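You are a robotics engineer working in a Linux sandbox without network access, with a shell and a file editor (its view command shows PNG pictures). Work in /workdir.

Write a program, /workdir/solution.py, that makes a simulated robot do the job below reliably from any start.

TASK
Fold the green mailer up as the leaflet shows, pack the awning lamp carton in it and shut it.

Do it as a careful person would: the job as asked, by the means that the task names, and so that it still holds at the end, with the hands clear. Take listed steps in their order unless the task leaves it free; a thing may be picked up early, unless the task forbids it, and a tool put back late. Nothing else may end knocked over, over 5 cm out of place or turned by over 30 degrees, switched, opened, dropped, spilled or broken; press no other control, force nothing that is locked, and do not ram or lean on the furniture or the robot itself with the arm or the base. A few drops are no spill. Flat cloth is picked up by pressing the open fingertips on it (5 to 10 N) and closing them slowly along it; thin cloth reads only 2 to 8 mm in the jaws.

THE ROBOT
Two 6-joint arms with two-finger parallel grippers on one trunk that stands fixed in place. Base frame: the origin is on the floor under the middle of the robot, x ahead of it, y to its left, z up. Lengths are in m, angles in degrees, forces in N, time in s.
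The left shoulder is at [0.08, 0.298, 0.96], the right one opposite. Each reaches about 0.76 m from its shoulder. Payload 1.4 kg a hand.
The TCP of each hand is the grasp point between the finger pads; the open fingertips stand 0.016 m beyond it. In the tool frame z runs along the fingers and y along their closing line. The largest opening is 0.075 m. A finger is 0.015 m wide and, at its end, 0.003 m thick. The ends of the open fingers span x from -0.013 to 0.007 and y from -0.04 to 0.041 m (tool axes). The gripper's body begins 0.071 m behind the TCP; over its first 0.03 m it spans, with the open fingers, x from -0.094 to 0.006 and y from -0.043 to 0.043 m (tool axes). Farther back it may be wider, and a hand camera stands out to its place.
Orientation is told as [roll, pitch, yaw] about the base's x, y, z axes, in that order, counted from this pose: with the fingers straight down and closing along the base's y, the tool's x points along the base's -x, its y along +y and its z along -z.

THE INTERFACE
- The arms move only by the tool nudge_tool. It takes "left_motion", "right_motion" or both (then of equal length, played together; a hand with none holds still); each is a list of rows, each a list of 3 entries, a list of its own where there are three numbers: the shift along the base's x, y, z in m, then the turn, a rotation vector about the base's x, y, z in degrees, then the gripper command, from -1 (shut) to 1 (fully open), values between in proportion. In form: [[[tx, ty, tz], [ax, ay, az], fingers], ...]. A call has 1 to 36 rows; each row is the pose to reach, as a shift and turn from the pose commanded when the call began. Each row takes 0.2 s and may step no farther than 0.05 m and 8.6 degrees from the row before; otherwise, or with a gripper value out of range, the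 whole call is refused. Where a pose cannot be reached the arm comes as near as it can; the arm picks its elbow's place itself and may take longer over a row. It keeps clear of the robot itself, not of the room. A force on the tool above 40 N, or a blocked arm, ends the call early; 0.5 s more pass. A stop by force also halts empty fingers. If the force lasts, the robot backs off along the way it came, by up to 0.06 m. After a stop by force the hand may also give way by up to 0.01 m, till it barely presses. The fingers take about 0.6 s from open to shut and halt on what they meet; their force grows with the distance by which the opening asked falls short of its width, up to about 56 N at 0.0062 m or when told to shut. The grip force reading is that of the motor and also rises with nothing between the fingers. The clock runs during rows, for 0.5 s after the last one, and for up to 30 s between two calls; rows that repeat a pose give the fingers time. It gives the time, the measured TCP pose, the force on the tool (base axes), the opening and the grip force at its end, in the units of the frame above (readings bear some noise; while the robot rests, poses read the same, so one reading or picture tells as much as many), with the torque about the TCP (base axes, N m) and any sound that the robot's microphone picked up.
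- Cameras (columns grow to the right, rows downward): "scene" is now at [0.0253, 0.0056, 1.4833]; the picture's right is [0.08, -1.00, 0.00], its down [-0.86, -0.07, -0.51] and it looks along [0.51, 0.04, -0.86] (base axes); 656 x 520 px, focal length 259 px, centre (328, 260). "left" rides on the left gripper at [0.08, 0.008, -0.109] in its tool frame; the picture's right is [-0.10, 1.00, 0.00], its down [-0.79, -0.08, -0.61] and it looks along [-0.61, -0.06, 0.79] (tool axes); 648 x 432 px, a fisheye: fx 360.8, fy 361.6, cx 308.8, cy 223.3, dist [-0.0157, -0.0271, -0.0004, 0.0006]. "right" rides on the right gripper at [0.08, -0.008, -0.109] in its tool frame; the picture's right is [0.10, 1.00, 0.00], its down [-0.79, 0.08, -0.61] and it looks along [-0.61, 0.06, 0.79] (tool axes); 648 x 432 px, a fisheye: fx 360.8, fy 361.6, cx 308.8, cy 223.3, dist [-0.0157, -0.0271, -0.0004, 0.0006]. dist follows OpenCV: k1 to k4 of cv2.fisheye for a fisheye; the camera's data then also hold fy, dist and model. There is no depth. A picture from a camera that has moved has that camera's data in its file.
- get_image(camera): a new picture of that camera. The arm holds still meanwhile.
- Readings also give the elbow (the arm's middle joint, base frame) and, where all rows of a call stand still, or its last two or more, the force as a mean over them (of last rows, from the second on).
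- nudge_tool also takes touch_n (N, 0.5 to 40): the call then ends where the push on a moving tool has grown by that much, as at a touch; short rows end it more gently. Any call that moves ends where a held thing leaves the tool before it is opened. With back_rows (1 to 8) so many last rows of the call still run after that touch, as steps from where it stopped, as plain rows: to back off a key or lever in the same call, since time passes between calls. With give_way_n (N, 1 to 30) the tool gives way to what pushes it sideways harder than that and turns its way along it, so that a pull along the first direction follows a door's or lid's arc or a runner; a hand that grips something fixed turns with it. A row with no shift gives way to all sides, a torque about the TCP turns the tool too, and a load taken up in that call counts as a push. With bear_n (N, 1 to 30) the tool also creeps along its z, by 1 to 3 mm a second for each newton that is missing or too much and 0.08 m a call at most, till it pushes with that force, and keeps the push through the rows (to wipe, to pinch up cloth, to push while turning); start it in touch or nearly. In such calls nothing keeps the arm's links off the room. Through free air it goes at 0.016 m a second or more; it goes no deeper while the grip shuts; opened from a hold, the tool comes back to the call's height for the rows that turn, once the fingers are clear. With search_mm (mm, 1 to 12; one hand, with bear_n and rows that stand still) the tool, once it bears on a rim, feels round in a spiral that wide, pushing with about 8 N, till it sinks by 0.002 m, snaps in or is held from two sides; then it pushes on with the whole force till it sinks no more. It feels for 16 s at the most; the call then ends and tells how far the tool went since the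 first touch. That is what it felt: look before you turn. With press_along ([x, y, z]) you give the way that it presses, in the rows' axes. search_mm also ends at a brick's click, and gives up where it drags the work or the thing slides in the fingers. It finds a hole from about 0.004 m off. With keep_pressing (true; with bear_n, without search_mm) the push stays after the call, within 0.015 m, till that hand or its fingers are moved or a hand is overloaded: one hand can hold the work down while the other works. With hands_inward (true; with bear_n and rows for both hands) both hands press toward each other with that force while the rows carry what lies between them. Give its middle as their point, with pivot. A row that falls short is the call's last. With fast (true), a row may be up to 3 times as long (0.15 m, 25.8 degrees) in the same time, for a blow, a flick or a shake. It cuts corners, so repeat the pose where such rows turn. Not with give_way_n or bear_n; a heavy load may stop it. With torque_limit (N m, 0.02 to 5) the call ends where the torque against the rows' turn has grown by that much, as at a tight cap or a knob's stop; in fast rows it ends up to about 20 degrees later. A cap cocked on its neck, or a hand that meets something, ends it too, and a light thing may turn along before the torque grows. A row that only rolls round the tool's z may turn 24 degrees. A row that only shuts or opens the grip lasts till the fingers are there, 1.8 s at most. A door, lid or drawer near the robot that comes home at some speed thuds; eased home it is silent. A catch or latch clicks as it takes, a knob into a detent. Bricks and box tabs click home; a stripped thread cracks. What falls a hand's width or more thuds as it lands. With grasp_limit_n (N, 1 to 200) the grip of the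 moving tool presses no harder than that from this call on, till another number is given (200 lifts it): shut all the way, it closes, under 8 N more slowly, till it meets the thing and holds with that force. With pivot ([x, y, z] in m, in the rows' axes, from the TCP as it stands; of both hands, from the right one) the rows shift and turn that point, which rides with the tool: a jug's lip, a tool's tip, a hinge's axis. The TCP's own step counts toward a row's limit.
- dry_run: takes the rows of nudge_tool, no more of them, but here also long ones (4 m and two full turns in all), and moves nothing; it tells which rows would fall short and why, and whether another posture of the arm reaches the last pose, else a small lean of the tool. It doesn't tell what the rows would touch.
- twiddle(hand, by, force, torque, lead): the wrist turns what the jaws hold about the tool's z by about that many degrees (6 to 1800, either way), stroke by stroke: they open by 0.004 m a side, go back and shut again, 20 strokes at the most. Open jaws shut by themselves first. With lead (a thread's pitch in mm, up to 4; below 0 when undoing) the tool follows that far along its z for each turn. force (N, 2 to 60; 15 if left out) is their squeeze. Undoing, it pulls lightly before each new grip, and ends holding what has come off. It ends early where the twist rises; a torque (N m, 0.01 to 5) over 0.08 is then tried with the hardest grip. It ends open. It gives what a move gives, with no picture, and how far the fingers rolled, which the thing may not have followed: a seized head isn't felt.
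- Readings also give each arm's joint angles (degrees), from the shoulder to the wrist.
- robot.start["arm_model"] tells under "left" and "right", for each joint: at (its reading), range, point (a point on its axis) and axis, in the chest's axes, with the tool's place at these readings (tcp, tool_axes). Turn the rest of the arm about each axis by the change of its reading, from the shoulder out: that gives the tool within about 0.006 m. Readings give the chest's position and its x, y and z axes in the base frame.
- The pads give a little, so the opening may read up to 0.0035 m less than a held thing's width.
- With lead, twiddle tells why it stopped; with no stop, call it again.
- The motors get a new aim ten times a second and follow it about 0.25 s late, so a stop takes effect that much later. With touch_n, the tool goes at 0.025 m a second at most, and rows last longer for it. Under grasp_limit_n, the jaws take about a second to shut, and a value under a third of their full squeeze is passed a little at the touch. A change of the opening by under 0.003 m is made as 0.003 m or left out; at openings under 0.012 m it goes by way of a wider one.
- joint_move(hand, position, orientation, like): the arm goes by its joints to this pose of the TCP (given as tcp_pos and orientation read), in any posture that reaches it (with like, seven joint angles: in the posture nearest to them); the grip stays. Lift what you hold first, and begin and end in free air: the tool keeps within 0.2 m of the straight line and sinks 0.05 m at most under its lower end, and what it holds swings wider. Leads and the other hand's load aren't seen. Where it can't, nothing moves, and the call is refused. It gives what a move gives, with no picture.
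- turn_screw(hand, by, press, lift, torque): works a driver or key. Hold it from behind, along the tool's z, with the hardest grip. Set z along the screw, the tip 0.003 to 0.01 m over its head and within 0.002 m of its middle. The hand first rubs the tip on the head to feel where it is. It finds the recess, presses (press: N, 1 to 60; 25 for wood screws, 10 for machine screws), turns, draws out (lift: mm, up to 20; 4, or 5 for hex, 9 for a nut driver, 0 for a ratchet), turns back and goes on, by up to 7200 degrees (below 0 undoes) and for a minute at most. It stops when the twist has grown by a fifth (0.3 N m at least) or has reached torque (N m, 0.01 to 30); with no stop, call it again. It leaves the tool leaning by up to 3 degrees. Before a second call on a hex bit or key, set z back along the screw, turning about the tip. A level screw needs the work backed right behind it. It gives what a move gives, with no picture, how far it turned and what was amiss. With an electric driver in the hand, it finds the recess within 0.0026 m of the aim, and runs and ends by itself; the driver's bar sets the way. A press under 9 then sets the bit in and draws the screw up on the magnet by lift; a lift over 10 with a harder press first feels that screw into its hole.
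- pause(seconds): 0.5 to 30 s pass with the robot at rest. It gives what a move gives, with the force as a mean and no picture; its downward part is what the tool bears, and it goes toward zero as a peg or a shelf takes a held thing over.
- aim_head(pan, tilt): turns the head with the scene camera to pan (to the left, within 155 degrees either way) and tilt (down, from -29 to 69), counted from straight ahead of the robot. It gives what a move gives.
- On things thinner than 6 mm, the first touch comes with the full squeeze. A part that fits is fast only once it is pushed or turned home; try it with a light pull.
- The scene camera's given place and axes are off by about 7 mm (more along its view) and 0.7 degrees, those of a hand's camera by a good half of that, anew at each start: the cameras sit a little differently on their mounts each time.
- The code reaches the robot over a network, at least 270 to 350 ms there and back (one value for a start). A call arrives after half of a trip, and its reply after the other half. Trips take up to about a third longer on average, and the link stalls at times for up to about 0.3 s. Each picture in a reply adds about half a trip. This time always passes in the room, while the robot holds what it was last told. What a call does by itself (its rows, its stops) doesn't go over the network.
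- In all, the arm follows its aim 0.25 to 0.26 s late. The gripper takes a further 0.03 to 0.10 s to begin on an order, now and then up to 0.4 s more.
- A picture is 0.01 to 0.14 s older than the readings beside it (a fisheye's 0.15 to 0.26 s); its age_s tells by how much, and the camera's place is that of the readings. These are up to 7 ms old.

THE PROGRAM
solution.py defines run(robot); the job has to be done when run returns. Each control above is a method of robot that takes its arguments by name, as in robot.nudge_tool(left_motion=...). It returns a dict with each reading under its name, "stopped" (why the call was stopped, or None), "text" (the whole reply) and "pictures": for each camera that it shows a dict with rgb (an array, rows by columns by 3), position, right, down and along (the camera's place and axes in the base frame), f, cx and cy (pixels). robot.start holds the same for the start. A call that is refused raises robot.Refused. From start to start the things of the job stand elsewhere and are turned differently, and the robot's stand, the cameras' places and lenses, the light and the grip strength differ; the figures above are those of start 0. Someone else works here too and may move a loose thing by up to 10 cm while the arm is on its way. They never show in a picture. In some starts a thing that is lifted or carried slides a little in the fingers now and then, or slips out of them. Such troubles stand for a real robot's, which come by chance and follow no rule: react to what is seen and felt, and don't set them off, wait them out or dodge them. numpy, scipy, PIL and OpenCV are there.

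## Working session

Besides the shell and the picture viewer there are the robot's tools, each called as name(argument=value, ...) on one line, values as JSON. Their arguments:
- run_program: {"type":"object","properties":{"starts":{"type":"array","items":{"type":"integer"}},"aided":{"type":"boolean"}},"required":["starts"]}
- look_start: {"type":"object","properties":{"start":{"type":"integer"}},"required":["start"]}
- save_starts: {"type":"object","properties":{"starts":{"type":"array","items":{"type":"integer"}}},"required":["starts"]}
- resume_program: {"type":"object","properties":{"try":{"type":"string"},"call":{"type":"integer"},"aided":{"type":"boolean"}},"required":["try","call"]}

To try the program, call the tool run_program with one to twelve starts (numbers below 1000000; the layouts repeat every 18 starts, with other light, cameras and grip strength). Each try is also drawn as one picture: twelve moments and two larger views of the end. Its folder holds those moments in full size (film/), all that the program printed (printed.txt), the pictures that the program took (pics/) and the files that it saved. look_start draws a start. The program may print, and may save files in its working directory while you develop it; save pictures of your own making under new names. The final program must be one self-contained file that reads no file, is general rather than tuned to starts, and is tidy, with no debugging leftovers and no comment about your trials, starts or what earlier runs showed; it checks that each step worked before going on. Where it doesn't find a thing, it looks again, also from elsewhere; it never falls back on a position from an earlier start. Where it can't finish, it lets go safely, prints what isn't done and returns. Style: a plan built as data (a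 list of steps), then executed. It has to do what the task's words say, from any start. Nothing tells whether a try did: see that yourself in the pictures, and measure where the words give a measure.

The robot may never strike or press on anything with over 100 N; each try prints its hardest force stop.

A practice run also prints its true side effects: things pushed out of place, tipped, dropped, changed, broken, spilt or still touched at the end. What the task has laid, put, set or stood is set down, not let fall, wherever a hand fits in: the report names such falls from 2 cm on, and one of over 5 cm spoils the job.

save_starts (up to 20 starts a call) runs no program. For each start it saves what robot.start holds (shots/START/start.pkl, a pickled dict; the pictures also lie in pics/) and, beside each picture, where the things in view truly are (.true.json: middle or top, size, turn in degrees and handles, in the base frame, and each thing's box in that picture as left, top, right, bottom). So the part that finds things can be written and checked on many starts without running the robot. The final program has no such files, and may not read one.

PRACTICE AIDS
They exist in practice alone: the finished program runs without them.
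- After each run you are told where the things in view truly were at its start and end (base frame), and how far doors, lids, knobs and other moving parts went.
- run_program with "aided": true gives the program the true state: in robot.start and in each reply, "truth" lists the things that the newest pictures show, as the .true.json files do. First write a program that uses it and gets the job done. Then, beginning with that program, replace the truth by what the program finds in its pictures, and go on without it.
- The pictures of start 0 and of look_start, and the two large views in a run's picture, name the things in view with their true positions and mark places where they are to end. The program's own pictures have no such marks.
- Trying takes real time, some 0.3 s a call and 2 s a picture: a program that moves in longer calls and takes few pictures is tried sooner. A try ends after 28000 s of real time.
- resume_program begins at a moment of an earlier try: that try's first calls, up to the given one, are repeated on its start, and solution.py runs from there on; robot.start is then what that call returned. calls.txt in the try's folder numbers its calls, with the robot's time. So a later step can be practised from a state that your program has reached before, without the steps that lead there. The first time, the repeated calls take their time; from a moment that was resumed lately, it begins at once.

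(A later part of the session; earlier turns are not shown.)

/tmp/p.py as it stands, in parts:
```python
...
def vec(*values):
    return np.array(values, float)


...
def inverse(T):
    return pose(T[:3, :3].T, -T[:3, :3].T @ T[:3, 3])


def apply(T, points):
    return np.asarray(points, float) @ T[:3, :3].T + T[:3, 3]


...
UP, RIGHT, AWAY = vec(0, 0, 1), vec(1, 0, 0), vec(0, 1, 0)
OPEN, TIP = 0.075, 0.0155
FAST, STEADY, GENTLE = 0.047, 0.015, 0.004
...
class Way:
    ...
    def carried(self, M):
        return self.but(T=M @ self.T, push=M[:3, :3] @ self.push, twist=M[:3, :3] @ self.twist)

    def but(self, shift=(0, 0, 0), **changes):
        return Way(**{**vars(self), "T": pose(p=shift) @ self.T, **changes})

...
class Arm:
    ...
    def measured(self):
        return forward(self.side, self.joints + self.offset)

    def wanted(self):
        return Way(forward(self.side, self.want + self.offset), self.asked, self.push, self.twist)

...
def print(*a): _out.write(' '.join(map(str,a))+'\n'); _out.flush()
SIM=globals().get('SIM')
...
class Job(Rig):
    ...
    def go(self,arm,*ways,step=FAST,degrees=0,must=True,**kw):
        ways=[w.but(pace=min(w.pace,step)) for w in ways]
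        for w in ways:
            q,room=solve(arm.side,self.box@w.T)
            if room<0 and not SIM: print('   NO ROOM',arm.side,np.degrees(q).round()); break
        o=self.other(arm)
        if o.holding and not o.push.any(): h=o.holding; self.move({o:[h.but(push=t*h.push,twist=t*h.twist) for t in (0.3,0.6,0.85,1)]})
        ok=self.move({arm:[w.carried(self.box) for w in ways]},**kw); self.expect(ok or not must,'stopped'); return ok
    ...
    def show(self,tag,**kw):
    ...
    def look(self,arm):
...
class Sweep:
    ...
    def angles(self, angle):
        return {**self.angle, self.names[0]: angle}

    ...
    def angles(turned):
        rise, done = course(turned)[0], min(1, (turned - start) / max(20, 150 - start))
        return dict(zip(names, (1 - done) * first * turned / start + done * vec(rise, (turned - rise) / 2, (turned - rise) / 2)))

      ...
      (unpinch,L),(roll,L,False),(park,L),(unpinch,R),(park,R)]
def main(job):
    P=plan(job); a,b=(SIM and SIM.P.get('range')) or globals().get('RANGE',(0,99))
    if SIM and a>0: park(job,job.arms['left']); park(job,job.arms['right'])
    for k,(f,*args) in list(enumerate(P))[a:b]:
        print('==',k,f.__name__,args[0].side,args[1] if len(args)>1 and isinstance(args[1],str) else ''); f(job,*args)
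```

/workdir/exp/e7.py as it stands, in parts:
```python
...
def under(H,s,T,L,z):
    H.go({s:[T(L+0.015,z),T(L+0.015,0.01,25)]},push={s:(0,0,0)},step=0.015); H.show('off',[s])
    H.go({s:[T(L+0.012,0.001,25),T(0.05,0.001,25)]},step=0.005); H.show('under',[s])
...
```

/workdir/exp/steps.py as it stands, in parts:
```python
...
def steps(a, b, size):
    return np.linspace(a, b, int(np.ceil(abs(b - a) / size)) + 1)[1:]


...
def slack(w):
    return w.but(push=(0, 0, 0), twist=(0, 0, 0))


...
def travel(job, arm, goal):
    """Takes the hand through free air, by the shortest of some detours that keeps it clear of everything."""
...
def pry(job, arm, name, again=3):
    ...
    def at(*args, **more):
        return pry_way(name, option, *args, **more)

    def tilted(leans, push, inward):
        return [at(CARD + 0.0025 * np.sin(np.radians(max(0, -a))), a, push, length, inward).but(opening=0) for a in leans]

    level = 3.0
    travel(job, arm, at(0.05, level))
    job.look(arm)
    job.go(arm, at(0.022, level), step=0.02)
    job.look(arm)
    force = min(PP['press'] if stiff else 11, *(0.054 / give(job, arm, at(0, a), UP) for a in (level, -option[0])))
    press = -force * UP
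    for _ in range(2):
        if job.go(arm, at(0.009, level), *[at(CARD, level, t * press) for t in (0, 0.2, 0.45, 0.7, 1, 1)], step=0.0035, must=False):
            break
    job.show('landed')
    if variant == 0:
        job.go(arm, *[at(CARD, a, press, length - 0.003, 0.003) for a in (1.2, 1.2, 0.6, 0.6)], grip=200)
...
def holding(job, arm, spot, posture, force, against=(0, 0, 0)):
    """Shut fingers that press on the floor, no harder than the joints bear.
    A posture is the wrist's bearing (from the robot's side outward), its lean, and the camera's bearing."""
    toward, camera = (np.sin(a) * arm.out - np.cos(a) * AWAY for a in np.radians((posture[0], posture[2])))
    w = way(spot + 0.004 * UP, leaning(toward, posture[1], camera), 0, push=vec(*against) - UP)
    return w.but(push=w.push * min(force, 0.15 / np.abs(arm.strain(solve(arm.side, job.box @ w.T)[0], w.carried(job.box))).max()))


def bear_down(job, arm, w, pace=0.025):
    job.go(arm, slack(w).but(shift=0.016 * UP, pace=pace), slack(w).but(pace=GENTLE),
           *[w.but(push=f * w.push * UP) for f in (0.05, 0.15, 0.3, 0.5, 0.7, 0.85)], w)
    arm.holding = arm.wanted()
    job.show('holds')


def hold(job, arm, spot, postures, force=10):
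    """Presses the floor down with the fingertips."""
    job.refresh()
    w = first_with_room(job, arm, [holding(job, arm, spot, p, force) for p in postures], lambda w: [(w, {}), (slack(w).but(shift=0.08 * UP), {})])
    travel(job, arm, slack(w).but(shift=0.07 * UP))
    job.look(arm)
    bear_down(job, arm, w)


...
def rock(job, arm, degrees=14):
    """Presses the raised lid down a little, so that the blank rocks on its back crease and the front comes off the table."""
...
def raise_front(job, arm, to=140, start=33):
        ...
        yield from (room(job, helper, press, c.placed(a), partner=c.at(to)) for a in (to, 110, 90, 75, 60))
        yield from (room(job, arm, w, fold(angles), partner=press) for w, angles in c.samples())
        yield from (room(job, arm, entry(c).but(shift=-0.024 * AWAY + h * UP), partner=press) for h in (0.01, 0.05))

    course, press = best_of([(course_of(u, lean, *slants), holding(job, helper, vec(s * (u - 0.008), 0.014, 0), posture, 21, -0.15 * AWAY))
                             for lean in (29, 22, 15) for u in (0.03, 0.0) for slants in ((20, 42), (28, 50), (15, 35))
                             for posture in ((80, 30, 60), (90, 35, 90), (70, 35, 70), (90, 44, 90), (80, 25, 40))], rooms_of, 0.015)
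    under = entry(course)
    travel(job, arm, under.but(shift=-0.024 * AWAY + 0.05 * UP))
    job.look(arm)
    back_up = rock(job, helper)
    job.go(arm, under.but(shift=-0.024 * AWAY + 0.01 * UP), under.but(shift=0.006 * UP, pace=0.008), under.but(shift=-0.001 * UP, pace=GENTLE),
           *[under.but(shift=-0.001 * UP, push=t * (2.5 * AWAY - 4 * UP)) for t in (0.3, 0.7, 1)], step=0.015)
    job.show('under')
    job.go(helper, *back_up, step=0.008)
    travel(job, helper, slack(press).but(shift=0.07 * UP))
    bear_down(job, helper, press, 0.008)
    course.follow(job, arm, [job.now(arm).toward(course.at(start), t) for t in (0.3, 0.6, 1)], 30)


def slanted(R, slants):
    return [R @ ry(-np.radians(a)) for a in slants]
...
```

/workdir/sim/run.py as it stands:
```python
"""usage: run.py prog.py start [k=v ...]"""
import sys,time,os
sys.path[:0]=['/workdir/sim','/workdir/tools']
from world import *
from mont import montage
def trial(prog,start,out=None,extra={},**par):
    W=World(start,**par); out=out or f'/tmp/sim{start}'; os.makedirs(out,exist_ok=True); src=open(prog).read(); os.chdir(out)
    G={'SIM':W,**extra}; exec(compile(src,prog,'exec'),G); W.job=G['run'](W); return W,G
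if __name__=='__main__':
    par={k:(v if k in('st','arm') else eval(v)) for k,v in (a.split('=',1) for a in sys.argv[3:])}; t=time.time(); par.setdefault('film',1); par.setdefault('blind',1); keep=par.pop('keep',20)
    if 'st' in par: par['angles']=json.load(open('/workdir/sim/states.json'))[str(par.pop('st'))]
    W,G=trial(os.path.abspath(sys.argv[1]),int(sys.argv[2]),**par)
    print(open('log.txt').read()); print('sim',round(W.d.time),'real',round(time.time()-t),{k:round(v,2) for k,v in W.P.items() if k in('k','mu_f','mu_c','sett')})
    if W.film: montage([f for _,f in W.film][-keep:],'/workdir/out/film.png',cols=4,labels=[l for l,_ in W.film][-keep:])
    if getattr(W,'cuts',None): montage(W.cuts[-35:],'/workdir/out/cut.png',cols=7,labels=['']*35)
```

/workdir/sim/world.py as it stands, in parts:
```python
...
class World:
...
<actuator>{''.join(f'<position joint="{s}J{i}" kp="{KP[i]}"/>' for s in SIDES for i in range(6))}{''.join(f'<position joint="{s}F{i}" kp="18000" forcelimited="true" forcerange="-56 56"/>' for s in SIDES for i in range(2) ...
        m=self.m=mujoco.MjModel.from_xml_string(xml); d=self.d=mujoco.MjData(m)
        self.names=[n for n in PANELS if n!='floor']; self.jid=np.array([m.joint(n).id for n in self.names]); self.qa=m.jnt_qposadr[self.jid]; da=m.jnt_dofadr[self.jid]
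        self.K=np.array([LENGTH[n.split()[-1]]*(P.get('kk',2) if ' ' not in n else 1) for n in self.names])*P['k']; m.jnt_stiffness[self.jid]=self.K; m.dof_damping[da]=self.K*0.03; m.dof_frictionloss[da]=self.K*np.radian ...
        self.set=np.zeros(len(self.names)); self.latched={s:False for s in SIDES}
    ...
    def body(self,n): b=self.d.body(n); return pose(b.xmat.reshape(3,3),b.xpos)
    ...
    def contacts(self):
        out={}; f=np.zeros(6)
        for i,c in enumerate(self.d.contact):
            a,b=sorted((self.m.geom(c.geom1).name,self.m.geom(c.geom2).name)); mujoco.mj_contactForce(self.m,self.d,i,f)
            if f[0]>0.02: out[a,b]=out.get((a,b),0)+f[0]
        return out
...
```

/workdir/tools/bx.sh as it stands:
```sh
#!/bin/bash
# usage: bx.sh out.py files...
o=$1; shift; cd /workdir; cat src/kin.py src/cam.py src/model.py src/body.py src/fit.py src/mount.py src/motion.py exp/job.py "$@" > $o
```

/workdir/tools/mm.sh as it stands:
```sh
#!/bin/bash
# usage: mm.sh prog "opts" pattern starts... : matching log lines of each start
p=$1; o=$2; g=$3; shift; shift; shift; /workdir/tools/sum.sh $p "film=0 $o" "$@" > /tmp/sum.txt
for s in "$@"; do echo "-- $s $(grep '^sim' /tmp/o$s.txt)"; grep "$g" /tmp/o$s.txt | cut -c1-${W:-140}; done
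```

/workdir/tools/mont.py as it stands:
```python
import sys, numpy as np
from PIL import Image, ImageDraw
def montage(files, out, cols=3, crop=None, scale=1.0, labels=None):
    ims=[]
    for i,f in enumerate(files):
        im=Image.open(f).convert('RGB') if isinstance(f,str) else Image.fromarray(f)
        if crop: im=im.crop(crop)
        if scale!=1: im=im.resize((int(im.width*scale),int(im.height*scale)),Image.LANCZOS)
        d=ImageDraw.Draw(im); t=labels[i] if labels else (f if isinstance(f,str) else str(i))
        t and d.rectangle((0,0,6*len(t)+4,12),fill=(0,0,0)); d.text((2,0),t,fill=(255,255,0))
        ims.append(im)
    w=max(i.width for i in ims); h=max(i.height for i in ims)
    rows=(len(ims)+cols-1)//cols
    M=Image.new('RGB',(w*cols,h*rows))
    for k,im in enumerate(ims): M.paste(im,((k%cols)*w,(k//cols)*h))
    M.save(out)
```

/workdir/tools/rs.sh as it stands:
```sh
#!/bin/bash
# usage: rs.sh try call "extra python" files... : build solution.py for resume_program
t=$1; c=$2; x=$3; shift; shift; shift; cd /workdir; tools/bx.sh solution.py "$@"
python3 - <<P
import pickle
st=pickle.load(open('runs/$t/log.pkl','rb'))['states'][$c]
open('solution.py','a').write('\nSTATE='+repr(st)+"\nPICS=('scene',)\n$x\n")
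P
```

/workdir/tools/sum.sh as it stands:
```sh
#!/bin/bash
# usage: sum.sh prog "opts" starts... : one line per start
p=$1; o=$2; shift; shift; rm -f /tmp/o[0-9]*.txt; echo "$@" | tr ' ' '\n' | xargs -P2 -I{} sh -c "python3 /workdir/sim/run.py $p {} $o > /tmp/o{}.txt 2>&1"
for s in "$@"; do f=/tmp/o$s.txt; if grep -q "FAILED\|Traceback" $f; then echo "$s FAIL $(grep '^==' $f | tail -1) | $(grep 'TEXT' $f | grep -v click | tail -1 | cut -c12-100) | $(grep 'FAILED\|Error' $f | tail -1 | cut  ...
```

```bash
cd /workdir; cat > /tmp/cut.py <<'E'
_bd=bear_down
def bear_down(job,*a,**k):
    def tick(W):
        if round(W.d.time/0.02)%15==0 and W.d.time<40:
            B=W.body('floor'); print(f"{W.d.time:.1f} x{B[0,3]*1e3:.0f} z{B[2,3]*1e3-740:.1f} f{W.angles()['front']:.0f} l{(apply(inverse(B)@W.body('leftT'),vec(0,0,TIP))*1e3).round()}",' '.join(f'{a}|{b}:{f:.0f}' for (a,b),f in sorted(W.contacts().items(),key=lambda x:-x[1])[:7] if f>0.6 and 'carton' not in a).replace('left','L').replace('right','R'))
    SIM.ontick=tick; _bd(job,*a,**k)
E
sed 's/^def main/exec(open("\/tmp\/cut.py").read())\ndef main/' /tmp/p.py > /tmp/q.py; python3 sim/run.py /tmp/q.py 5 film=0 err=0.0015 st=f place=[.41,.17,-90] range=[18,19] | cut -c1-170
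```

```text
== 18 raise_front right 
   option 19 of 90 0.012
[9] rocked 18s @413,170,-90 tilt(14, 16) l[-52,153,50]w0 r[3,-137,55]w0 back=40 lid=6 flap=4 LBE=90 LI=20 RBE=91 RI=16
[10] under 22s @414,170,-90 tilt(13, 15) l[-52,153,51]w0 r[-2,-118,3]w0 
26.7 x414 z14.9 f-0 l[-9. -4. 59.] R4|table:7
27.0 x414 z14.9 f-0 l[-9. -3. 55.] R4|table:7
27.3 x414 z14.8 f-0 l[-9.  0. 42.] R4|table:7
27.6 x414 z14.8 f0 l[-9.  3. 31.] R4|table:7
27.9 x414 z14.8 f0 l[-9.  6. 20.] R4|table:7
28.2 x414 z14.8 f0 l[-9.  8.  9.] R4|table:7
28.5 x414 z13.3 f2 l[-9.  9.  7.] R4|table:7 floor|L4:2 L outer|table:1 front|R5:1 floor|table:1
28.8 x416 z10.4 f4 l[-8.  9.  6.] R4|table:7 floor|L4:3 floor|table:2 front|R5:1 L outer|table:1
29.1 x417 z7.6 f6 l[-8.  9.  6.] R4|table:7 floor|L4:4 floor|table:2 front|R5:1 L outer|table:1
29.4 x417 z5.6 f8 l[-8. 10.  6.] R4|table:7 floor|L4:5 floor|table:3 front|R4:2 L outer|table:1 R outer|table:1
29.7 x417 z3.0 f14 l[-9. 10.  6.] R4|table:8 floor|L4:7 floor|table:4 front|R4:2 L outer|table:1 R outer|table:1
30.0 x418 z-0.1 f19 l[-9. 10.  6.] floor|L4:17 R4|table:8 floor|table:8 L outer|table:5 front|R4:4 R outer|table:3
30.3 x418 z-0.1 f19 l[-9. 10.  6.] floor|L4:17 floor|table:9 R4|table:9 L outer|table:5 front|R4:3 R outer|table:3
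30.6 x418 z-0.1 f19 l[-9. 10.  6.] floor|L4:21 floor|table:11 R4|table:9 L outer|table:6 front|R4:4 R outer|table:3
30.9 x417 z-0.1 f19 l[-9. 10.  6.] floor|L4:23 floor|table:11 R4|table:8 L outer|table:6 front|R4:6 R outer|table:4
[13] holds 31s @417,168,-89 l[-9,10,6]w0 r[-6,-121,3]w0 front=19 lid=-1
31.2 x417 z-0.1 f19 l[-9. 10.  6.] floor|L4:23 floor|table:12 R4|table:8 L outer|table:7 front|R4:7 R outer|table:4 front|table:1
31.5 x417 z-0.1 f19 l[-9. 10.  6.] floor|L4:24 floor|table:12 front|R4:7 L outer|table:7 R4|table:7 R outer|table:4 front|table:1
31.8 x417 z-0.1 f19 l[-9. 10.  6.] floor|L4:24 floor|table:12 L outer|table:7 R outer|table:4 front|R4:2 front|table:1
32.1 x418 z-0.1 f22 l[-9. 10.  6.] floor|L4:27 floor|table:13 L outer|table:7 R outer|table:4 front|R1:3
32.4 x417 z-0.1 f32 l[-8. 10.  6.] floor|L4:26 floor|table:13 L outer|table:7 R outer|table:4 front|R1:4
32.7 x417 z-0.1 f42 l[-8.  9.  6.] floor|L4:25 floor|table:12 L outer|table:7 front|R1:4 R outer|table:4
33.0 x417 z-0.1 f43 l[-8.  9.  6.] floor|L4:25 floor|table:12 L outer|table:6 front|R1:4 R outer|table:4
[14] started 33s @417,168,-89 l[-8,9,6]w0 r[-5,-111,35]w0 front=43
33.3 x417 z-0.1 f43 l[-8.  9.  6.] floor|L4:25 floor|table:12 L outer|table:6 front|R1:4 R outer|table:4
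33.6 x417 z-0.1 f46 l[-8.  9.  6.] floor|L4:24 floor|table:12 L outer|table:6 front|R1:4 R outer|table:4
33.9 x417 z-0.1 f55 l[-8.  9.  6.] floor|L4:24 floor|table:12 L outer|table:7 front|R1:5 R outer|table:4
34.2 x417 z-0.1 f62 l[-8.  9.  6.] floor|L4:24 floor|table:13 L outer|table:7 front|R1:6 R outer|table:4
34.5 x417 z-0.1 f67 l[-8.  9.  6.] floor|L4:23 floor|table:13 L outer|table:8 front|R1:7 R outer|table:4
34.8 x418 z-0.2 f76 l[-8.  9.  6.] floor|L4:28 floor|table:16 L outer|table:10 front|R1:8 R outer|table:5
35.1 x422 z-0.4 f79 l[-8.  5.  6.] floor|L4:26 floor|table:11 front|R1:8 L outer|table:7 R outer|table:4
35.4 x424 z-0.2 f77 l[-8.  2.  6.] floor|L4:27 floor|table:13 L outer|table:10 front|R1:8 R outer|table:6
[15] stage 35s @424,169,-89 l[-8,2,5]w0 r[-6,-82,49]w0 front=77
      to 105 short 8.0 model 7.2 gain 1.0 missing 1.9 dq [-3. -0.  0. -4.  4. -3.] [-6.3, 8.2, 2.3]
35.7 x424 z-0.2 f77 l[-8.  2.  6.] floor|L4:26 floor|table:12 L outer|table:9 front|R1:8 R outer|table:6
36.0 x425 z-0.4 f78 l[-8.  1.  6.] floor|L4:26 floor|table:16 L outer|table:8 front|R1:7 R outer|table:5
36.3 x429 z-0.5 f86 l[-8. -2.  6.] floor|L4:26 floor|table:18 L outer|table:10 front|R1:9 R outer|table:6
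36.6 x433 z-0.2 f82 l[-8. -6.  6.] floor|L4:29 floor|table:16 L outer|table:11 front|R1:9 R outer|table:6
36.9 x435 z-0.3 f80 l[-8. -9.  6.] floor|L4:29 floor|table:17 L outer|table:11 R outer|table:6 front|R6:6 front|R1:4
37.2 x437 z-0.2 f83 l[ -9. -11.   6.] floor|L4:29 floor|table:16 L outer|table:10 front|R6:6 R outer|table:6
[16] stage 37s @438,169,-88 l[-9,-12,5]w0 r[14,-73,5]w0 front=82
      to 140 short -15.6 model 9.0 gain 1.24 missing -4.8 dq [-3.  2.  1. -1.  3. -2.] [-6.0, 6.8, 7.0]
[16] swept 37s @438,169,-88 l[-9,-12,5]w0 r[14,-73,5]w0 
37.5 x439 z-0.2 f81 l[ -9. -13.   6.] floor|L4:29 R4|table:13 floor|table:13 L outer|table:9 front|R6:5 R outer|table:4
37.8 x440 z-0.1 f79 l[ -9. -15.   6.] R4|table:9 floor|L4:5 front|R6:4 floor|table:2 R outer|table:1
38.1 x442 z-0.4 f77 l[ -9. -16.   6.] floor|L4:27 floor|table:13 R4|table:11 L outer|table:9 front|R6:5 R outer|table:4
38.4 x443 z-0.3 f76 l[ -9. -18.   6.] floor|L4:30 floor|table:14 L outer|table:10 R4|table:9 front|R6:5 R outer|table:4
38.7 x444 z-0.4 f74 l[ -9. -19.   6.] floor|L4:28 floor|table:15 L outer|table:10 R4|table:8 R outer|table:5 front|R6:4
39.0 x445 z-0.2 f73 l[ -9. -20.   6.] R4|table:8 front|R6:5 floor|L4:4 floor|table:3 R outer|table:1
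39.3 x446 z-0.3 f72 l[ -9. -21.   6.] floor|L4:30 floor|table:14 L outer|table:10 R4|table:8 R outer|table:5 front|R6:4
39.6 x447 z-0.3 f71 l[ -9. -22.   6.] floor|L4:31 floor|table:14 L outer|table:11 R4|table:8 R outer|table:5 front|R6:4
39.9 x447 z-0.3 f70 l[ -9. -22.   6.] floor|L4:31 floor|table:14 L outer|table:11 R4|table:8 R outer|table:5 front|R6:4
[18] left 70s @449,172,-84 l[-9,-25,5]w0 r[2,-153,135]w0 front=44

sim 71 real 5 {'k': 1.2, 'mu_f': 0.59, 'mu_c': 0.46, 'sett': 0.59}
```

```bash
cd /workdir; python3 - <<'E'
s=open('sim/world.py').read()
s=s.replace("d=self.d=mujoco.MjData(m)\n","d=self.d=mujoco.MjData(m)\n        a=m.joint('floor').dofadr[0]; m.dof_armature[a:a+6]=P.get('arm',1)*vec(.15,.15,.15,1e-3,1e-3,1e-3); mujoco.mj_setConst(m,d)\n",1)
open('sim/world.py','w').write(s)
E
for y in .17 .21; do tools/mm.sh /tmp/p.py "err=0.0015 st=f place=[.41,$y,-90] range=[18,19]" "holds\|swept\|] left\|FAIL\|TEXT\|spare\|Error" 5 7 8 9; done
```

```text
-- 5 sim 71 real 6 {'k': 1.2, 'mu_f': 0.59, 'mu_c': 0.46, 'sett': 0.59}
[13] holds 31s @419,168,-89 l[-9,10,6]w0 r[-6,-121,3]w0 front=19 back=41 lid=-1 flap=2
[16] swept 37s @424,170,-89 l[-9,4,6]w0 r[-6,-42,45]w0 
[18] left 70s @424,171,-88 l[-9,0,6]w0 r[13,-127,135]w0 front=76
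-- 7 sim 72 real 5 {'k': 1.11, 'mu_f': 0.61, 'mu_c': 0.48, 'sett': 0.58}
[13] holds 32s @422,169,-89 l[-7,6,6]w0 r[-2,-122,3]w0 front=18 back=42
[16] swept 39s @424,171,-88 l[-8,0,6]w0 r[-2,-39,49]w0 
[18] left 72s @424,171,-88 l[-9,-3,6]w0 r[15,-128,136]w0 front=76
-- 8 sim 73 real 6 {'k': 0.96, 'mu_f': 0.62, 'mu_c': 0.45, 'sett': 0.6}
[13] holds 33s @420,168,-89 l[-8,11,6]w0 r[-2,-121,3]w0 front=19 back=41 lid=-1 flap=2
[16] swept 39s @420,169,-89 l[-8,8,6]w0 r[-1,-37,46]w0 
[18] left 72s @419,169,-88 l[-10,3,6]w0 r[17,-121,137]w0 front=80
-- 9 sim 70 real 6 {'k': 1.24, 'mu_f': 0.52, 'mu_c': 0.47, 'sett': 0.6}
[13] holds 30s @430,171,-90 l[-8,-8,6]w0 r[-1,-131,5]w0 front=-0 back=42 lid=-1 flap=2
[16] swept 37s @430,170,-90 l[-8,-8,6]w0 r[31,-40,15]w0 
[18] left 70s @429,170,-90 l[-8,-8,6]w0 r[18,-133,138]w0 
-- 5 sim 71 real 5 {'k': 1.2, 'mu_f': 0.59, 'mu_c': 0.46, 'sett': 0.59}
[13] holds 31s @418,208,-89 l[21,10,6]w0 r[23,-121,3]w0 front=18 lid=-1 flap=2
[16] swept 38s @419,209,-89 l[22,9,6]w0 r[23,-39,45]w0 
[18] left 71s @419,209,-88 l[21,7,6]w0 r[41,-123,135]w0 front=78 back=42
-- 7 sim 73 real 4 {'k': 1.11, 'mu_f': 0.61, 'mu_c': 0.48, 'sett': 0.58}
[13] holds 33s @421,209,-88 l[23,6,6]w0 r[26,-122,3]w0 front=18 back=41
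[16] swept 39s @421,210,-88 l[24,5,6]w0 r[27,-36,49]w0 
[18] left 72s @420,210,-88 l[23,3,6]w0 r[44,-125,136]w0 front=77
-- 8 sim 73 real 5 {'k': 0.96, 'mu_f': 0.62, 'mu_c': 0.45, 'sett': 0.6}
[13] holds 33s @419,208,-89 l[22,11,6]w0 r[28,-121,3]w0 front=19 back=41 lid=-1 flap=2
[16] swept 39s @419,209,-89 l[22,10,6]w0 r[29,-37,46]w0 
[18] left 72s @417,209,-89 l[22,10,6]w0 r[47,-119,137]w0 front=80
-- 9 sim 71 real 5 {'k': 1.24, 'mu_f': 0.52, 'mu_c': 0.47, 'sett': 0.6}
[13] holds 31s @430,211,-90 l[-7,-8,6]w0 r[-1,-131,5]w0 front=-0 back=42 lid=-2 flap=2
[16] swept 37s @430,210,-90 l[-7,-8,6]w0 r[33,-38,11]w0 
[18] left 70s @430,210,-90 l[-7,-8,6]w0 r[19,-133,138]w0 
```

```bash
cd /workdir; sed -i 's/W.d.time<40/W.d.time<31/; s/f>0.6/f>0.1/; s/{f:.0f}/{f:.1f}/' /tmp/cut.py; sed 's/^def main/exec(open("\/tmp\/cut.py").read())\ndef main/' /tmp/p.py > /tmp/q.py; python3 sim/run.py /tmp/q.py 9 film=0 err=0.0015 st=f place=[.41,.17,-90] range=[18,19] | cut -c1-170 | head -22
```

```text
== 18 raise_front right 
   option 19 of 90 0.012
[9] rocked 18s @414,170,-90 tilt(16, 18) l[-51,151,47]w0 r[9,-121,60]w0 back=39 lid=9 flap=6 LBE=90 LI=20 RBE=91 RI=16
[10] under 21s @419,170,-90 tilt(2, 2) l[-51,152,51]w0 r[-1,-130,5]w0 front=-6 back=28 lid=6
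26.1 x430 z-0.0 f-0 l[-8. -7. 71.] front|R1:4.6 front|table:3.0 front|R4:1.1 R front ear|table:0.8 L front ear|table:0.8 floor|table:0.4
26.4 x430 z-0.0 f-0 l[-8. -8. 71.] front|R1:4.6 front|table:3.0 front|R4:1.1 R front ear|table:0.8 L front ear|table:0.8 floor|table:0.4
26.7 x430 z-0.0 f-0 l[-8. -7. 63.] front|R1:4.6 front|table:3.0 front|R4:1.1 L front ear|table:0.8 R front ear|table:0.8 floor|table:0.4
27.0 x430 z-0.0 f-0 l[-8. -7. 50.] front|R1:4.6 front|table:3.0 front|R4:1.1 L front ear|table:0.8 R front ear|table:0.8 floor|table:0.4
27.3 x430 z-0.0 f-0 l[-8. -7. 38.] front|R1:4.5 front|table:2.9 front|R4:1.1 R front ear|table:0.8 L front ear|table:0.8 floor|table:0.3
27.6 x430 z-0.0 f-0 l[-8. -8. 26.] front|R1:4.5 front|table:3.0 front|R4:1.1 L front ear|table:0.8 R front ear|table:0.8 floor|table:0.4
27.9 x430 z-0.0 f-0 l[-8. -8. 17.] front|R1:4.5 front|table:2.9 front|R4:1.2 R front ear|table:0.8 L front ear|table:0.8 floor|table:0.3
28.2 x430 z-0.0 f-0 l[-8. -8. 12.] front|R1:4.5 front|table:2.9 front|R4:1.2 L front ear|table:0.8 R front ear|table:0.8 floor|table:0.4
28.5 x430 z-0.0 f-0 l[-8. -8.  7.] front|R1:4.5 front|table:2.9 front|R4:1.2 L front ear|table:0.8 R front ear|table:0.8 floor|table:0.4
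28.8 x430 z-0.0 f-0 l[-8. -8.  6.] floor|L4:6.8 front|R1:4.5 floor|table:4.0 front|table:3.6 L outer|table:1.4 L front ear|table:1.2 front|R4:1.1
29.1 x430 z-0.0 f-0 l[-8. -8.  6.] floor|L4:11.3 floor|table:7.5 front|R1:4.7 front|table:3.6 L outer|table:2.5 L front ear|table:1.4 R outer|table:1.3
29.4 x430 z-0.0 f-0 l[-8. -8.  6.] floor|L4:17.0 floor|table:9.5 front|table:4.5 front|R1:4.4 L outer|table:3.7 L front ear|table:2.0 R outer|table:1.7
29.7 x430 z-0.1 f-0 l[-8. -8.  6.] floor|L4:24.3 floor|table:13.4 L outer|table:5.2 front|table:5.1 front|R1:4.6 L front ear|table:2.5 R outer|table:2.4
30.0 x430 z-0.1 f-0 l[-8. -8.  6.] floor|L4:9.4 front|R1:4.6 floor|table:3.9 front|table:3.2 R front ear|table:1.6 L front ear|table:1.2 front|R4:1.2
30.3 x430 z-0.1 f-0 l[-8. -8.  6.] floor|L4:31.2 floor|table:17.0 L outer|table:6.7 front|table:6.0 front|R1:5.0 L front ear|table:3.1 R outer|table:3.1
30.6 x430 z-0.1 f-0 l[-8. -8.  6.] floor|L4:33.2 floor|table:17.6 front|table:7.2 L outer|table:5.7 front|R1:5.1 R outer|table:3.5 L front ear|table:2.7
[13] holds 30s @430,171,-90 l[-8,-8,6]w0 r[-1,-131,5]w0 front=-0 back=42 lid=-1 flap=2
30.9 x430 z-0.1 f0 l[-8. -8.  6.] floor|L4:31.6 floor|table:16.7 front|table:7.3 L outer|table:5.6 front|R1:4.9 R outer|table:3.4 L front ear|table:2.8
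```

```bash
cd /workdir; python3 - <<'E'
s=open('exp/steps.py').read()
a=s.index('def bear_down'); b=s.index('def hold(job')
s=s[:a]+'''def bear_down(job, arm, w, pace=0.025):
    """Lands and presses; the height at which the hand has come to rest tells how far to command it."""
    job.go(arm, slack(w).but(shift=0.016 * UP, pace=pace), slack(w).but(pace=GENTLE), *[w.but(push=f * w.push * UP) for f in (0.05, 0.15, 0.3, 0.45, 0.6)])
    for shares in ((0.7, 0.8, 0.9), (1,)):
        w = w.but(shift=(inverse(job.box) @ arm.measured() - w.T)[:3, 3] * UP)
        job.go(arm, *[w.but(push=f * w.push) for f in shares])
    arm.holding = arm.wanted()
    job.show('holds')


'''+s[b:]
s=s.replace('''    job.look(arm)
    back_up = rock(job, helper)''','''    job.look(arm)
    job.go(arm, under.but(shift=-0.027 * AWAY + 0.045 * UP))
    back_up = rock(job, helper)''')
s=s.replace("travel(job, arm, under.but(shift=-0.024 * AWAY + 0.05 * UP))","travel(job, arm, under.but(shift=-0.02 * AWAY + 0.07 * UP))")
s=s.replace("job.go(arm, under.but(shift=-0.024 * AWAY + 0.01 * UP),","job.go(arm, under.but(shift=-0.024 * AWAY + 0.012 * UP),")
open('exp/steps.py','w').write(s)
E
tools/bx.sh /tmp/p.py exp/steps.py exp/m6.py; for y in .17 .21; do tools/sum.sh /tmp/p.py "film=0 err=0.0015 st=f place=[.41,$y,-90] range=[18,19]" 5 7 8 9 0 2 3 4 | cut -c1-200; grep -h "] left" /tmp/o?.txt; done
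```

```text
5 ok clicks=0  sim 74 re
7 ok clicks=0  sim 75 re
8 ok clicks=0  sim 76 re
9 FAIL == 18 raise_front right  | ight hand out of reach, approached as far as the arm can: rows 2 (right: the arm would me | [6] FAILED stopped 11s @410,170,-90 r[-5,-121,76]w0 back=39 LBE=90 LI=20 R
0 ok clicks=0  sim 74 re
2 ok clicks=0  sim 74 re
3 ok clicks=0  sim 74 re
4 ok clicks=0  sim 74 re
[21] left 74s @416,172,-87 l[-9,-2,6]w0 r[15,-119,139]w0 
[21] left 74s @422,170,-88 l[-9,-8,6]w0 r[13,-126,135]w0 front=77
[21] left 74s @425,171,-88 l[-11,-11,6]w0 r[16,-128,135]w0 front=78
[21] left 74s @418,173,-87 l[-8,-4,6]w0 r[14,-122,139]w0 
[21] left 74s @424,171,-88 l[-11,-5,6]w0 r[13,-127,135]w0 front=76
[21] left 75s @424,172,-88 l[-10,-8,6]w0 r[16,-128,136]w0 front=76
[21] left 76s @419,170,-89 l[-11,0,6]w0 r[17,-120,137]w0 front=80
5 ok clicks=0  sim 74 re
7 ok clicks=0  sim 76 re
8 ok clicks=0  sim 76 re
9 FAIL == 18 raise_front right  | ight hand out of reach, approached as far as the arm can: rows 2 (right: the arm would me | [6] FAILED stopped 11s @410,210,-90 r[-4,-121,76]w0 back=39 LBE=90 LI=20 R
0 ok clicks=0  sim 74 re
2 FAIL == 18 raise_front right  | right hand out of reach, approached as far as the arm can: rows 1 (the arm would meet the | [20] FAILED stopped 70s @420,210,-88 l[24,4,6]w0 r[26,-70,58]w0 lid=-3
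3 ok clicks=0  sim 74 re
4 ok clicks=0  sim 74 re
[21] left 74s @423,209,-87 l[22,1,6]w0 r[42,-127,139]w0 
[21] left 74s @425,211,-88 l[-11,-11,6]w0 r[16,-128,135]w0 front=78
[21] left 74s @418,213,-87 l[-8,-3,6]w0 r[14,-121,140]w0 
[21] left 74s @418,210,-88 l[20,3,6]w0 r[43,-122,135]w0 front=78 back=42
[21] left 76s @420,211,-88 l[22,0,6]w0 r[45,-125,136]w0 front=77
[21] left 76s @418,209,-89 l[22,9,6]w0 r[47,-120,137]w0 front=80
```

```bash
cd /workdir; sed -i "s/if SIM and a>0: park(job,job.arms\['left'\]); park(job,job.arms\['right'\])/if SIM and a>0: [(park(job,x),job.look(x)) for x in job.arms.values()]/" exp/m6.py; tools/bx.sh /tmp/p.py exp/steps.py exp/m6.py; tools/sum.sh /tmp/p.py "film=0 err=0.001 st=f place=[.41,.17,-90] range=[18,28]" 5 7 8 9 0 2 3 4 | cut -c1-240; grep -v "option\|stage\|to [0-9]" /tmp/o7.txt | cut -c1-170
```

```text
5 FAIL == 27 roll right  |  | [70] FAILED roll 193s @402,174,-88 l[-106,32,22]w2 r[104,-11,29]w15 
7 FAIL == 27 roll right  |  | [70] FAILED roll 196s @404,177,-85 l[-106,33,23]w2 r[83,-7,54]w61 
8 ok clicks=1  sim 197 r
9 ok clicks=1  sim 195 r
0 FAIL == 26 raise_back left  | stopped in row 4 (left): 44 N, lag 0.004 L back ear|L1:58 floor|table:33 L back ear|L4:32 | [65] FAILED stopped 174s @408,173,-85 l[-106,53,41]w2 r[47,-4,128]w0 back=48 LBE=89 RFE=81 RBE=91
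2 ok clicks=1  sim 195 r
3 ok clicks=1  sim 195 r
4 ok clicks=1  sim 198 r
== 18 raise_front right 
[12] rocked 23s @412,170,-90 tilt(14, 15) l[-50,158,47]w0 r[30,-137,51]w0 back=38 LBE=90 LI=20 RBE=91 RI=16
[13] under 26s @421,171,-89 tilt(11, 13) l[-47,151,47]w0 r[29,-120,4]w0 
[18] holds 37s @423,170,-88 l[23,4,6]w0 r[26,-123,4]w0 front=17 back=42
[19] started 39s @423,170,-88 l[23,3,6]w0 r[27,-117,39]w0 front=40
[21] swept 44s @422,171,-88 l[24,3,6]w0 r[26,-38,48]w0 
[23] left 77s @421,171,-88 l[23,1,6]w0 r[50,-124,133]w0 front=77
== 19 sweep right right front ear
[26] started 83s @418,172,-87 l[23,1,6]w0 r[148,-71,36]w0 RFE=19
[30] swept 91s @414,174,-87 l[23,0,6]w0 r[68,-57,37]w0 
[31] left 94s @412,174,-87 l[23,1,5]w0 r[147,-29,136]w0 front=74 RFE=85
== 20 sweep right right outer
[34] started 104s @409,175,-86 l[23,0,5]w0 r[221,-4,44]w0 RO=10 RT=7 RI=23
[36] swept 108s @408,175,-86 l[23,0,5]w0 r[99,-3,75]w0 
[37] left 112s @407,175,-86 l[23,0,5]w0 r[230,-11,155]w0 RFE=85 RBE=93 RO=20 RT=29 RI=25
== 21 stand_by left 
== 22 hold right 
[44] holds 126s @407,175,-86 l[-241,-36,153]w75 r[49,-5,6]w0 
== 23 sweep left left front ear
[48] started 137s @407,175,-86 l[-154,-79,32]w0 r[49,-5,6]w0 LFE=10
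[52] swept 144s @407,175,-86 l[-70,-66,35]w0 r[49,-5,6]w0 
[53] left 147s @407,175,-86 l[-145,-39,140]w0 r[49,-5,6]w0 LFE=92
== 24 sweep left left outer
[56] started 157s @407,175,-86 l[-221,-4,41]w0 r[49,-5,6]w0 LO=8 LT=6 LI=26
[58] swept 161s @406,174,-85 l[-94,-5,75]w0 r[49,-5,6]w0 
[59] left 164s @406,174,-85 l[-229,-6,154]w0 r[49,-5,6]w0 back=42 LFE=88 LBE=92 LO=29 LT=28 LI=22
== 25 let_go right 
== 26 raise_back left 
   stroke (90, 88, 48)
[64] pinched 174s @406,173,-85 l[-104,63,42]w2 r[48,-5,126]w0 RO=17
[65] stands 179s @401,177,-86 l[-105,32,23]w2 r[52,1,126]w0 back=92 LT=25 LI=20 RT=26 RI=22
== 27 roll right 
   travel spare 0.0 [np.float64(0.002), np.float64(0.026)]
[68] over 190s @402,178,-85 l[-105,33,23]w2 r[104,-7,60]w61 LBE=90 LO=26 RFE=105 RO=64 RT=23 RI=88
[69] half 192s @402,178,-85 l[-105,33,23]w2 r[86,-7,56]w61 front=88 RFE=141 RO=83
[70] squeezed 196s @404,177,-85 l[-106,33,23]w2 r[83,-7,54]w61 front=91 RFE=147 RBE=91 RO=86
[70] FAILED roll 196s @404,177,-85 l[-106,33,23]w2 r[83,-7,54]w61 

sim 196 real 20 {'k': 1.11, 'mu_f': 0.61, 'mu_c': 0.48, 'sett': 0.58}
```

```bash
cd /workdir; python3 - <<'E'
s=open('exp/steps.py').read()
s=s.replace("""for t in (0.3, 0.6, 1)], 30)
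""","""for t in (0.3, 0.6, 1)], 30)
    job.go(helper, helper.holding.carried(inverse(job.box)).but(push=-14 * UP))
    helper.holding = helper.wanted()
""")
open('exp/steps.py','w').write(s)
E
tools/bx.sh /tmp/p.py exp/steps.py exp/m6.py; tools/sum.sh /tmp/p.py "film=0 err=0.001 st=f place=[.41,.17,-90] range=[18,21]" 5 7 | cut -c1-240; grep "] left" /tmp/o7.txt; tools/rs.sh 027_start25 119 "RANGE=(18,28)" exp/steps.py exp/m6.py; grep -v look runs/027_start25/log.txt | grep -A12 "== 17" | cut -c1-150
```

```text
5 ok clicks=0  sim 110 r
7 ok clicks=0  sim 113 r
[23] left 77s @421,171,-88 l[23,1,6]w0 r[50,-124,133]w0 front=77
[32] left 95s @421,171,-88 l[23,1,6]w0 r[144,-35,136]w0 front=73 RFE=88
[38] left 112s @421,170,-88 l[23,0,6]w0 r[229,-12,155]w0 RBE=93 RO=22 RT=27 RI=21
== 17 drag left left inner
[114] pinched 254s @362,144,-90 tilt(1, 0) l[-216,1,37]w2 back=40 LT=9 LI=33
[116] dragged 256s @414,172,-90 l[-215,0,36]w2 
   NO ROOM left [ 32.  68. -40.   1.  35.  43.]
[118] let go 258s @414,163,-90 l[-272,7,57]w50 LT=1 LI=16
== 18 stand_by left 
   travel spare 0.0 [np.float64(-0.004), np.float64(0.097)]
== 19 hold right 
   option 2 of 12 0.022
[124] holds 272s @414,163,-90 l[-240,-40,149]w75 r[55,6,-3]w0 
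== 20 pry left front
   option 6 of 22 0.019
[129] landed 282s @414,163,-90 l[-62,-100,4]w75 r[55,6,-3]w0 
Traceback (most recent call last):
  File "<stdin>", line 2, in <module>
FileNotFoundError: [Errno 2] No such file or directory: 'runs/027_start25/log.pkl'
```

```bash
cd /workdir; ls runs/027_start25 runs/029_start25 runs/028_start25; ls runs/*/log.pkl; grep -c "^STATE" runs/029_start25/solution.py; head -3 runs/029_start25/calls.txt; tail -3 runs/029_start25/solution.py | cut -c1-100
```

```text
runs/027_start25:
calls.txt
film.png
log.txt
printed.txt
solution.py

runs/028_start25:
calls.txt
film.png
log.pkl
log.txt
printed.txt
solution.py

runs/029_start25:
calls.txt
film.png
log.pkl
log.txt
printed.txt
solution.py
runs/003_start0/log.pkl
runs/004_start11/log.pkl
runs/004_start4/log.pkl
runs/004_start7/log.pkl
runs/006_start22/log.pkl
runs/006_start4/log.pkl
runs/006_start40/log.pkl
runs/006_start58/log.pkl
runs/007_start22/log.pkl
runs/007_start4/log.pkl
runs/007_start40/log.pkl
runs/008_start13/log.pkl
runs/008_start14/log.pkl
runs/008_start4/log.pkl
runs/008_start7/log.pkl
runs/010_start22/log.pkl
runs/010_start25/log.pkl
runs/010_start4/log.pkl
runs/010_start40/log.pkl
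runs/010_start43/log.pkl
runs/010_start58/log.pkl
runs/010_start61/log.pkl
runs/010_start7/log.pkl
runs/010_start79/log.pkl
runs/011_start25/log.pkl
runs/011_start43/log.pkl
runs/011_start7/log.pkl
runs/012_start22/log.pkl
runs/012_start25/log.pkl
runs/012_start4/log.pkl
runs/012_start7/log.pkl
runs/013_start0/log.pkl
runs/013_start25/log.pkl
runs/013_start3/log.pkl
runs/013_start43/log.pkl
runs/013_start7/log.pkl
runs/014_start0/log.pkl
runs/014_start3/log.pkl
runs/015_start13/log.pkl
runs/015_start2/log.pkl
runs/015_start4/log.pkl
runs/015_start40/log.pkl
runs/016_start13/log.pkl
runs/016_start4/log.pkl
runs/016_start40/log.pkl
runs/017_start13/log.pkl
runs/017_start16/log.pkl
runs/017_start2/log.pkl
runs/017_start22/log.pkl
runs/017_start4/log.pkl
runs/018_start0/log.pkl
runs/018_start13/log.pkl
runs/018_start14/log.pkl
runs/018_start2/log.pkl
runs/018_start3/log.pkl
runs/019_start0/log.pkl
runs/019_start14/log.pkl
runs/019_start4/log.pkl
runs/020_start22/log.pkl
runs/020_start3/log.pkl
runs/020_start4/log.pkl
runs/020_start40/log.pkl
runs/021_start25/log.pkl
runs/021_start43/log.pkl
runs/021_start7/log.pkl
runs/022_start13/log.pkl
runs/022_start25/log.pkl
runs/022_start7/log.pkl
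runs/023_start13/log.pkl
runs/023_start31/log.pkl
runs/023_start9/log.pkl
runs/024_start25/log.pkl
runs/025_start25/log.pkl
runs/026_start25/log.pkl
runs/028_start25/log.pkl
runs/029_start25/log.pkl
runs/030_start0/log.pkl
runs/030_start18/log.pkl
runs/030_start21/log.pkl
runs/030_start3/log.pkl
1
1 2.4 s nudge_tool
2 5.0 s nudge_tool
3 5.4 s get_image
STATE=b'\x80\x04\x95\x05\x0c\x00\x00\x00\x00\x00\x00}\x94(\x8c\x04left\x94}\x94(\x8c\x04side\x94h\x0
PICS=('scene',)
RANGE=(18,31)
```

```bash
cd /workdir; grep "^STATE" runs/029_start25/solution.py > exp/state119.py; tools/bx.sh solution.py exp/steps.py exp/m6.py exp/state119.py; echo "PICS=('scene',); RANGE=(18,28)" >> solution.py; python3 -c "compile(open('solution.py').read(),'s','exec')"
```

```text
(no output)
```

resume_program(try="027_start25", call=119, aided=true)

```text
start 25: the program ran to its end; ended at 475 s after 92 calls; force stops 0; side effects: spare mailer left back ear is still touched; spare mailer right side is still touched; spare mailer right inner is still touched; picture: runs/031_start25/film.png
truly, at the start (base frame, m): green mailer middle [0.347, 0.2, 0.741], turned -88.0 degrees; awning lamp carton middle [0.774, -0.127, 0.756], turned -43.0 degrees; green mailer inside top [0.351, 0.2, 0.743], turned -88.0 degrees; green mailer front wall middle [0.249, 0.196, 0.741], turned to 0.0 degrees (shut 90.0, open 0.0); green mailer left outer wall middle [0.341, 0.34, 0.741], turned to 0.0 degrees (shut 90.0, open 0.0); green mailer left front ear middle [0.245, 0.33, 0.741], turned to -0.0 degrees (shut 90.0, open 0.0); green mailer back wall middle [0.445, 0.204, 0.741], turned to -0.0 degrees (shut 90.0, open 0.0); green mailer left wall top middle [0.34, 0.375,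 0.741], turned to 0.0 degrees (shut 90.0, open 0.0); green mailer left back ear middle [0.438, 0.339, 0.741], turned to 0.0 degrees (shut 90.0, open 0.0); green mailer left inner wall middle [0.338, 0.409, 0.741], turned to 0.0 degrees (shut 90.0, open 0.0); green mailer right outer wall middle [0.353, 0.06, 0.741], turned to 0.0 degrees (shut 90.0, open 0.0); green mailer right front ear middle [0.256, 0.061, 0.741], turned to -0.0 degrees (shut 90.0, open 0.0); green mailer right back ear middle [0.449, 0.069, 0.741], turned to 0.0 degrees (shut 90.0, open 0.0); green mailer right wall top middle [0.355, 0.025, 0.741], turned to 0.0 degrees (shut 90.0, open 0.0); green mailer lid middle [0.541, 0.208, 0.741], turned to -0.0 degrees (shut 90.0, open 0.0); green mailer left lid wing middle [0.538, 0.329, 0.741], turned to 0.0 degrees (shut 90.0, open 0.0)
truly, at the end (base frame, m): green mailer middle [0.424, 0.161, 0.741], turned -87.0 degrees; awning lamp carton middle [0.774, -0.127, 0.756], turned -43.0 degrees; green mailer inside top [0.428, 0.161, 0.743], turned -87.0 degrees; green mailer left back ear middle [0.454, 0.269, 0.771], turned to 87.2 degrees (shut 90.0, open 0.0); green mailer right inner wall middle [0.429, 0.069, 0.775], turned to 69.3 degrees (shut 90.0, open 0.0); green mailer right outer wall middle [0.43, 0.052, 0.773], turned to 90.0 degrees (shut 90.0, open 0.0); green mailer right wall top middle [0.43, 0.056, 0.804], turned to 92.4 degrees (shut 90.0, open 0.0); green mailer left outer wall middle [0.416, 0.293, 0.762], turned to 39.8 degrees (shut 90.0, open 0.0); green mailer right back ear middle [0.466, 0.058, 0.771], turned to 89.6 degrees (shut 90.0, open 0.0); green mailer left wall top middle [0.415, 0.32, 0.784], turned to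 1.2 degrees (shut 90.0, open 0.0); green mailer left inner wall middle [0.414, 0.339, 0.812], turned to 15.6 degrees (shut 90.0, open 0.0); green mailer right front ear middle [0.335, 0.02, 0.744], turned to 0.3 degrees (shut 90.0, open 0.0); green mailer left lid wing middle [0.482, 0.285, 0.871], turned to 0.1 degrees (shut 90.0, open 0.0); green mailer back wall middle [0.49, 0.164, 0.773], turned to 90.8 degrees (shut 90.0, open 0.0); green mailer right lid wing middle [0.496, 0.044, 0.871], turned to 0.3 degrees (shut 90.0, open 0.0); green mailer left front ear middle [0.32, 0.29, 0.744], turned to -0.0 degrees (shut 90.0, open 0.0)
truly, parts that move: green mailer front wall turns from 90 (shut) to 0 (open) degrees: 0 at the start, 0 to 18.2 on the way, 5 at the end; green mailer left outer wall turns from 90 (shut) to 0 (open) degrees: 0 at the start, 0 to 102.4 on the way, 39.8 at the end; green mailer left front ear turns from 90 (shut) to 0 (open) degrees: -0 at the start, -0 to 0.3 on the way, -0 at the end; green mailer back wall turns from 90 (shut) to 0 (open) degrees: -0 at the start, -0 to 90.8 on the way, 90.8 at the end; green mailer left wall top turns from 90 (shut) to 0 (open) degrees: 0 at the start, -0.2 to 10.7 on the way, 1.2 at the end; green mailer left back ear turns from 90 (shut) to 0 (open) degrees: 0 at the start, 0 to 171.6 on the way, 87.2 at the end; green mailer left inner wall turns from 90 (shut) to 0 (open) degrees: 0 at the start, 0 to 33.3 on the way, 15.6 at the end; green mailer right outer wall turns from 90 (shut) to 0 (open) degrees: 0 at the start, 0 to 97.4 on the way, 90 at the end
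```

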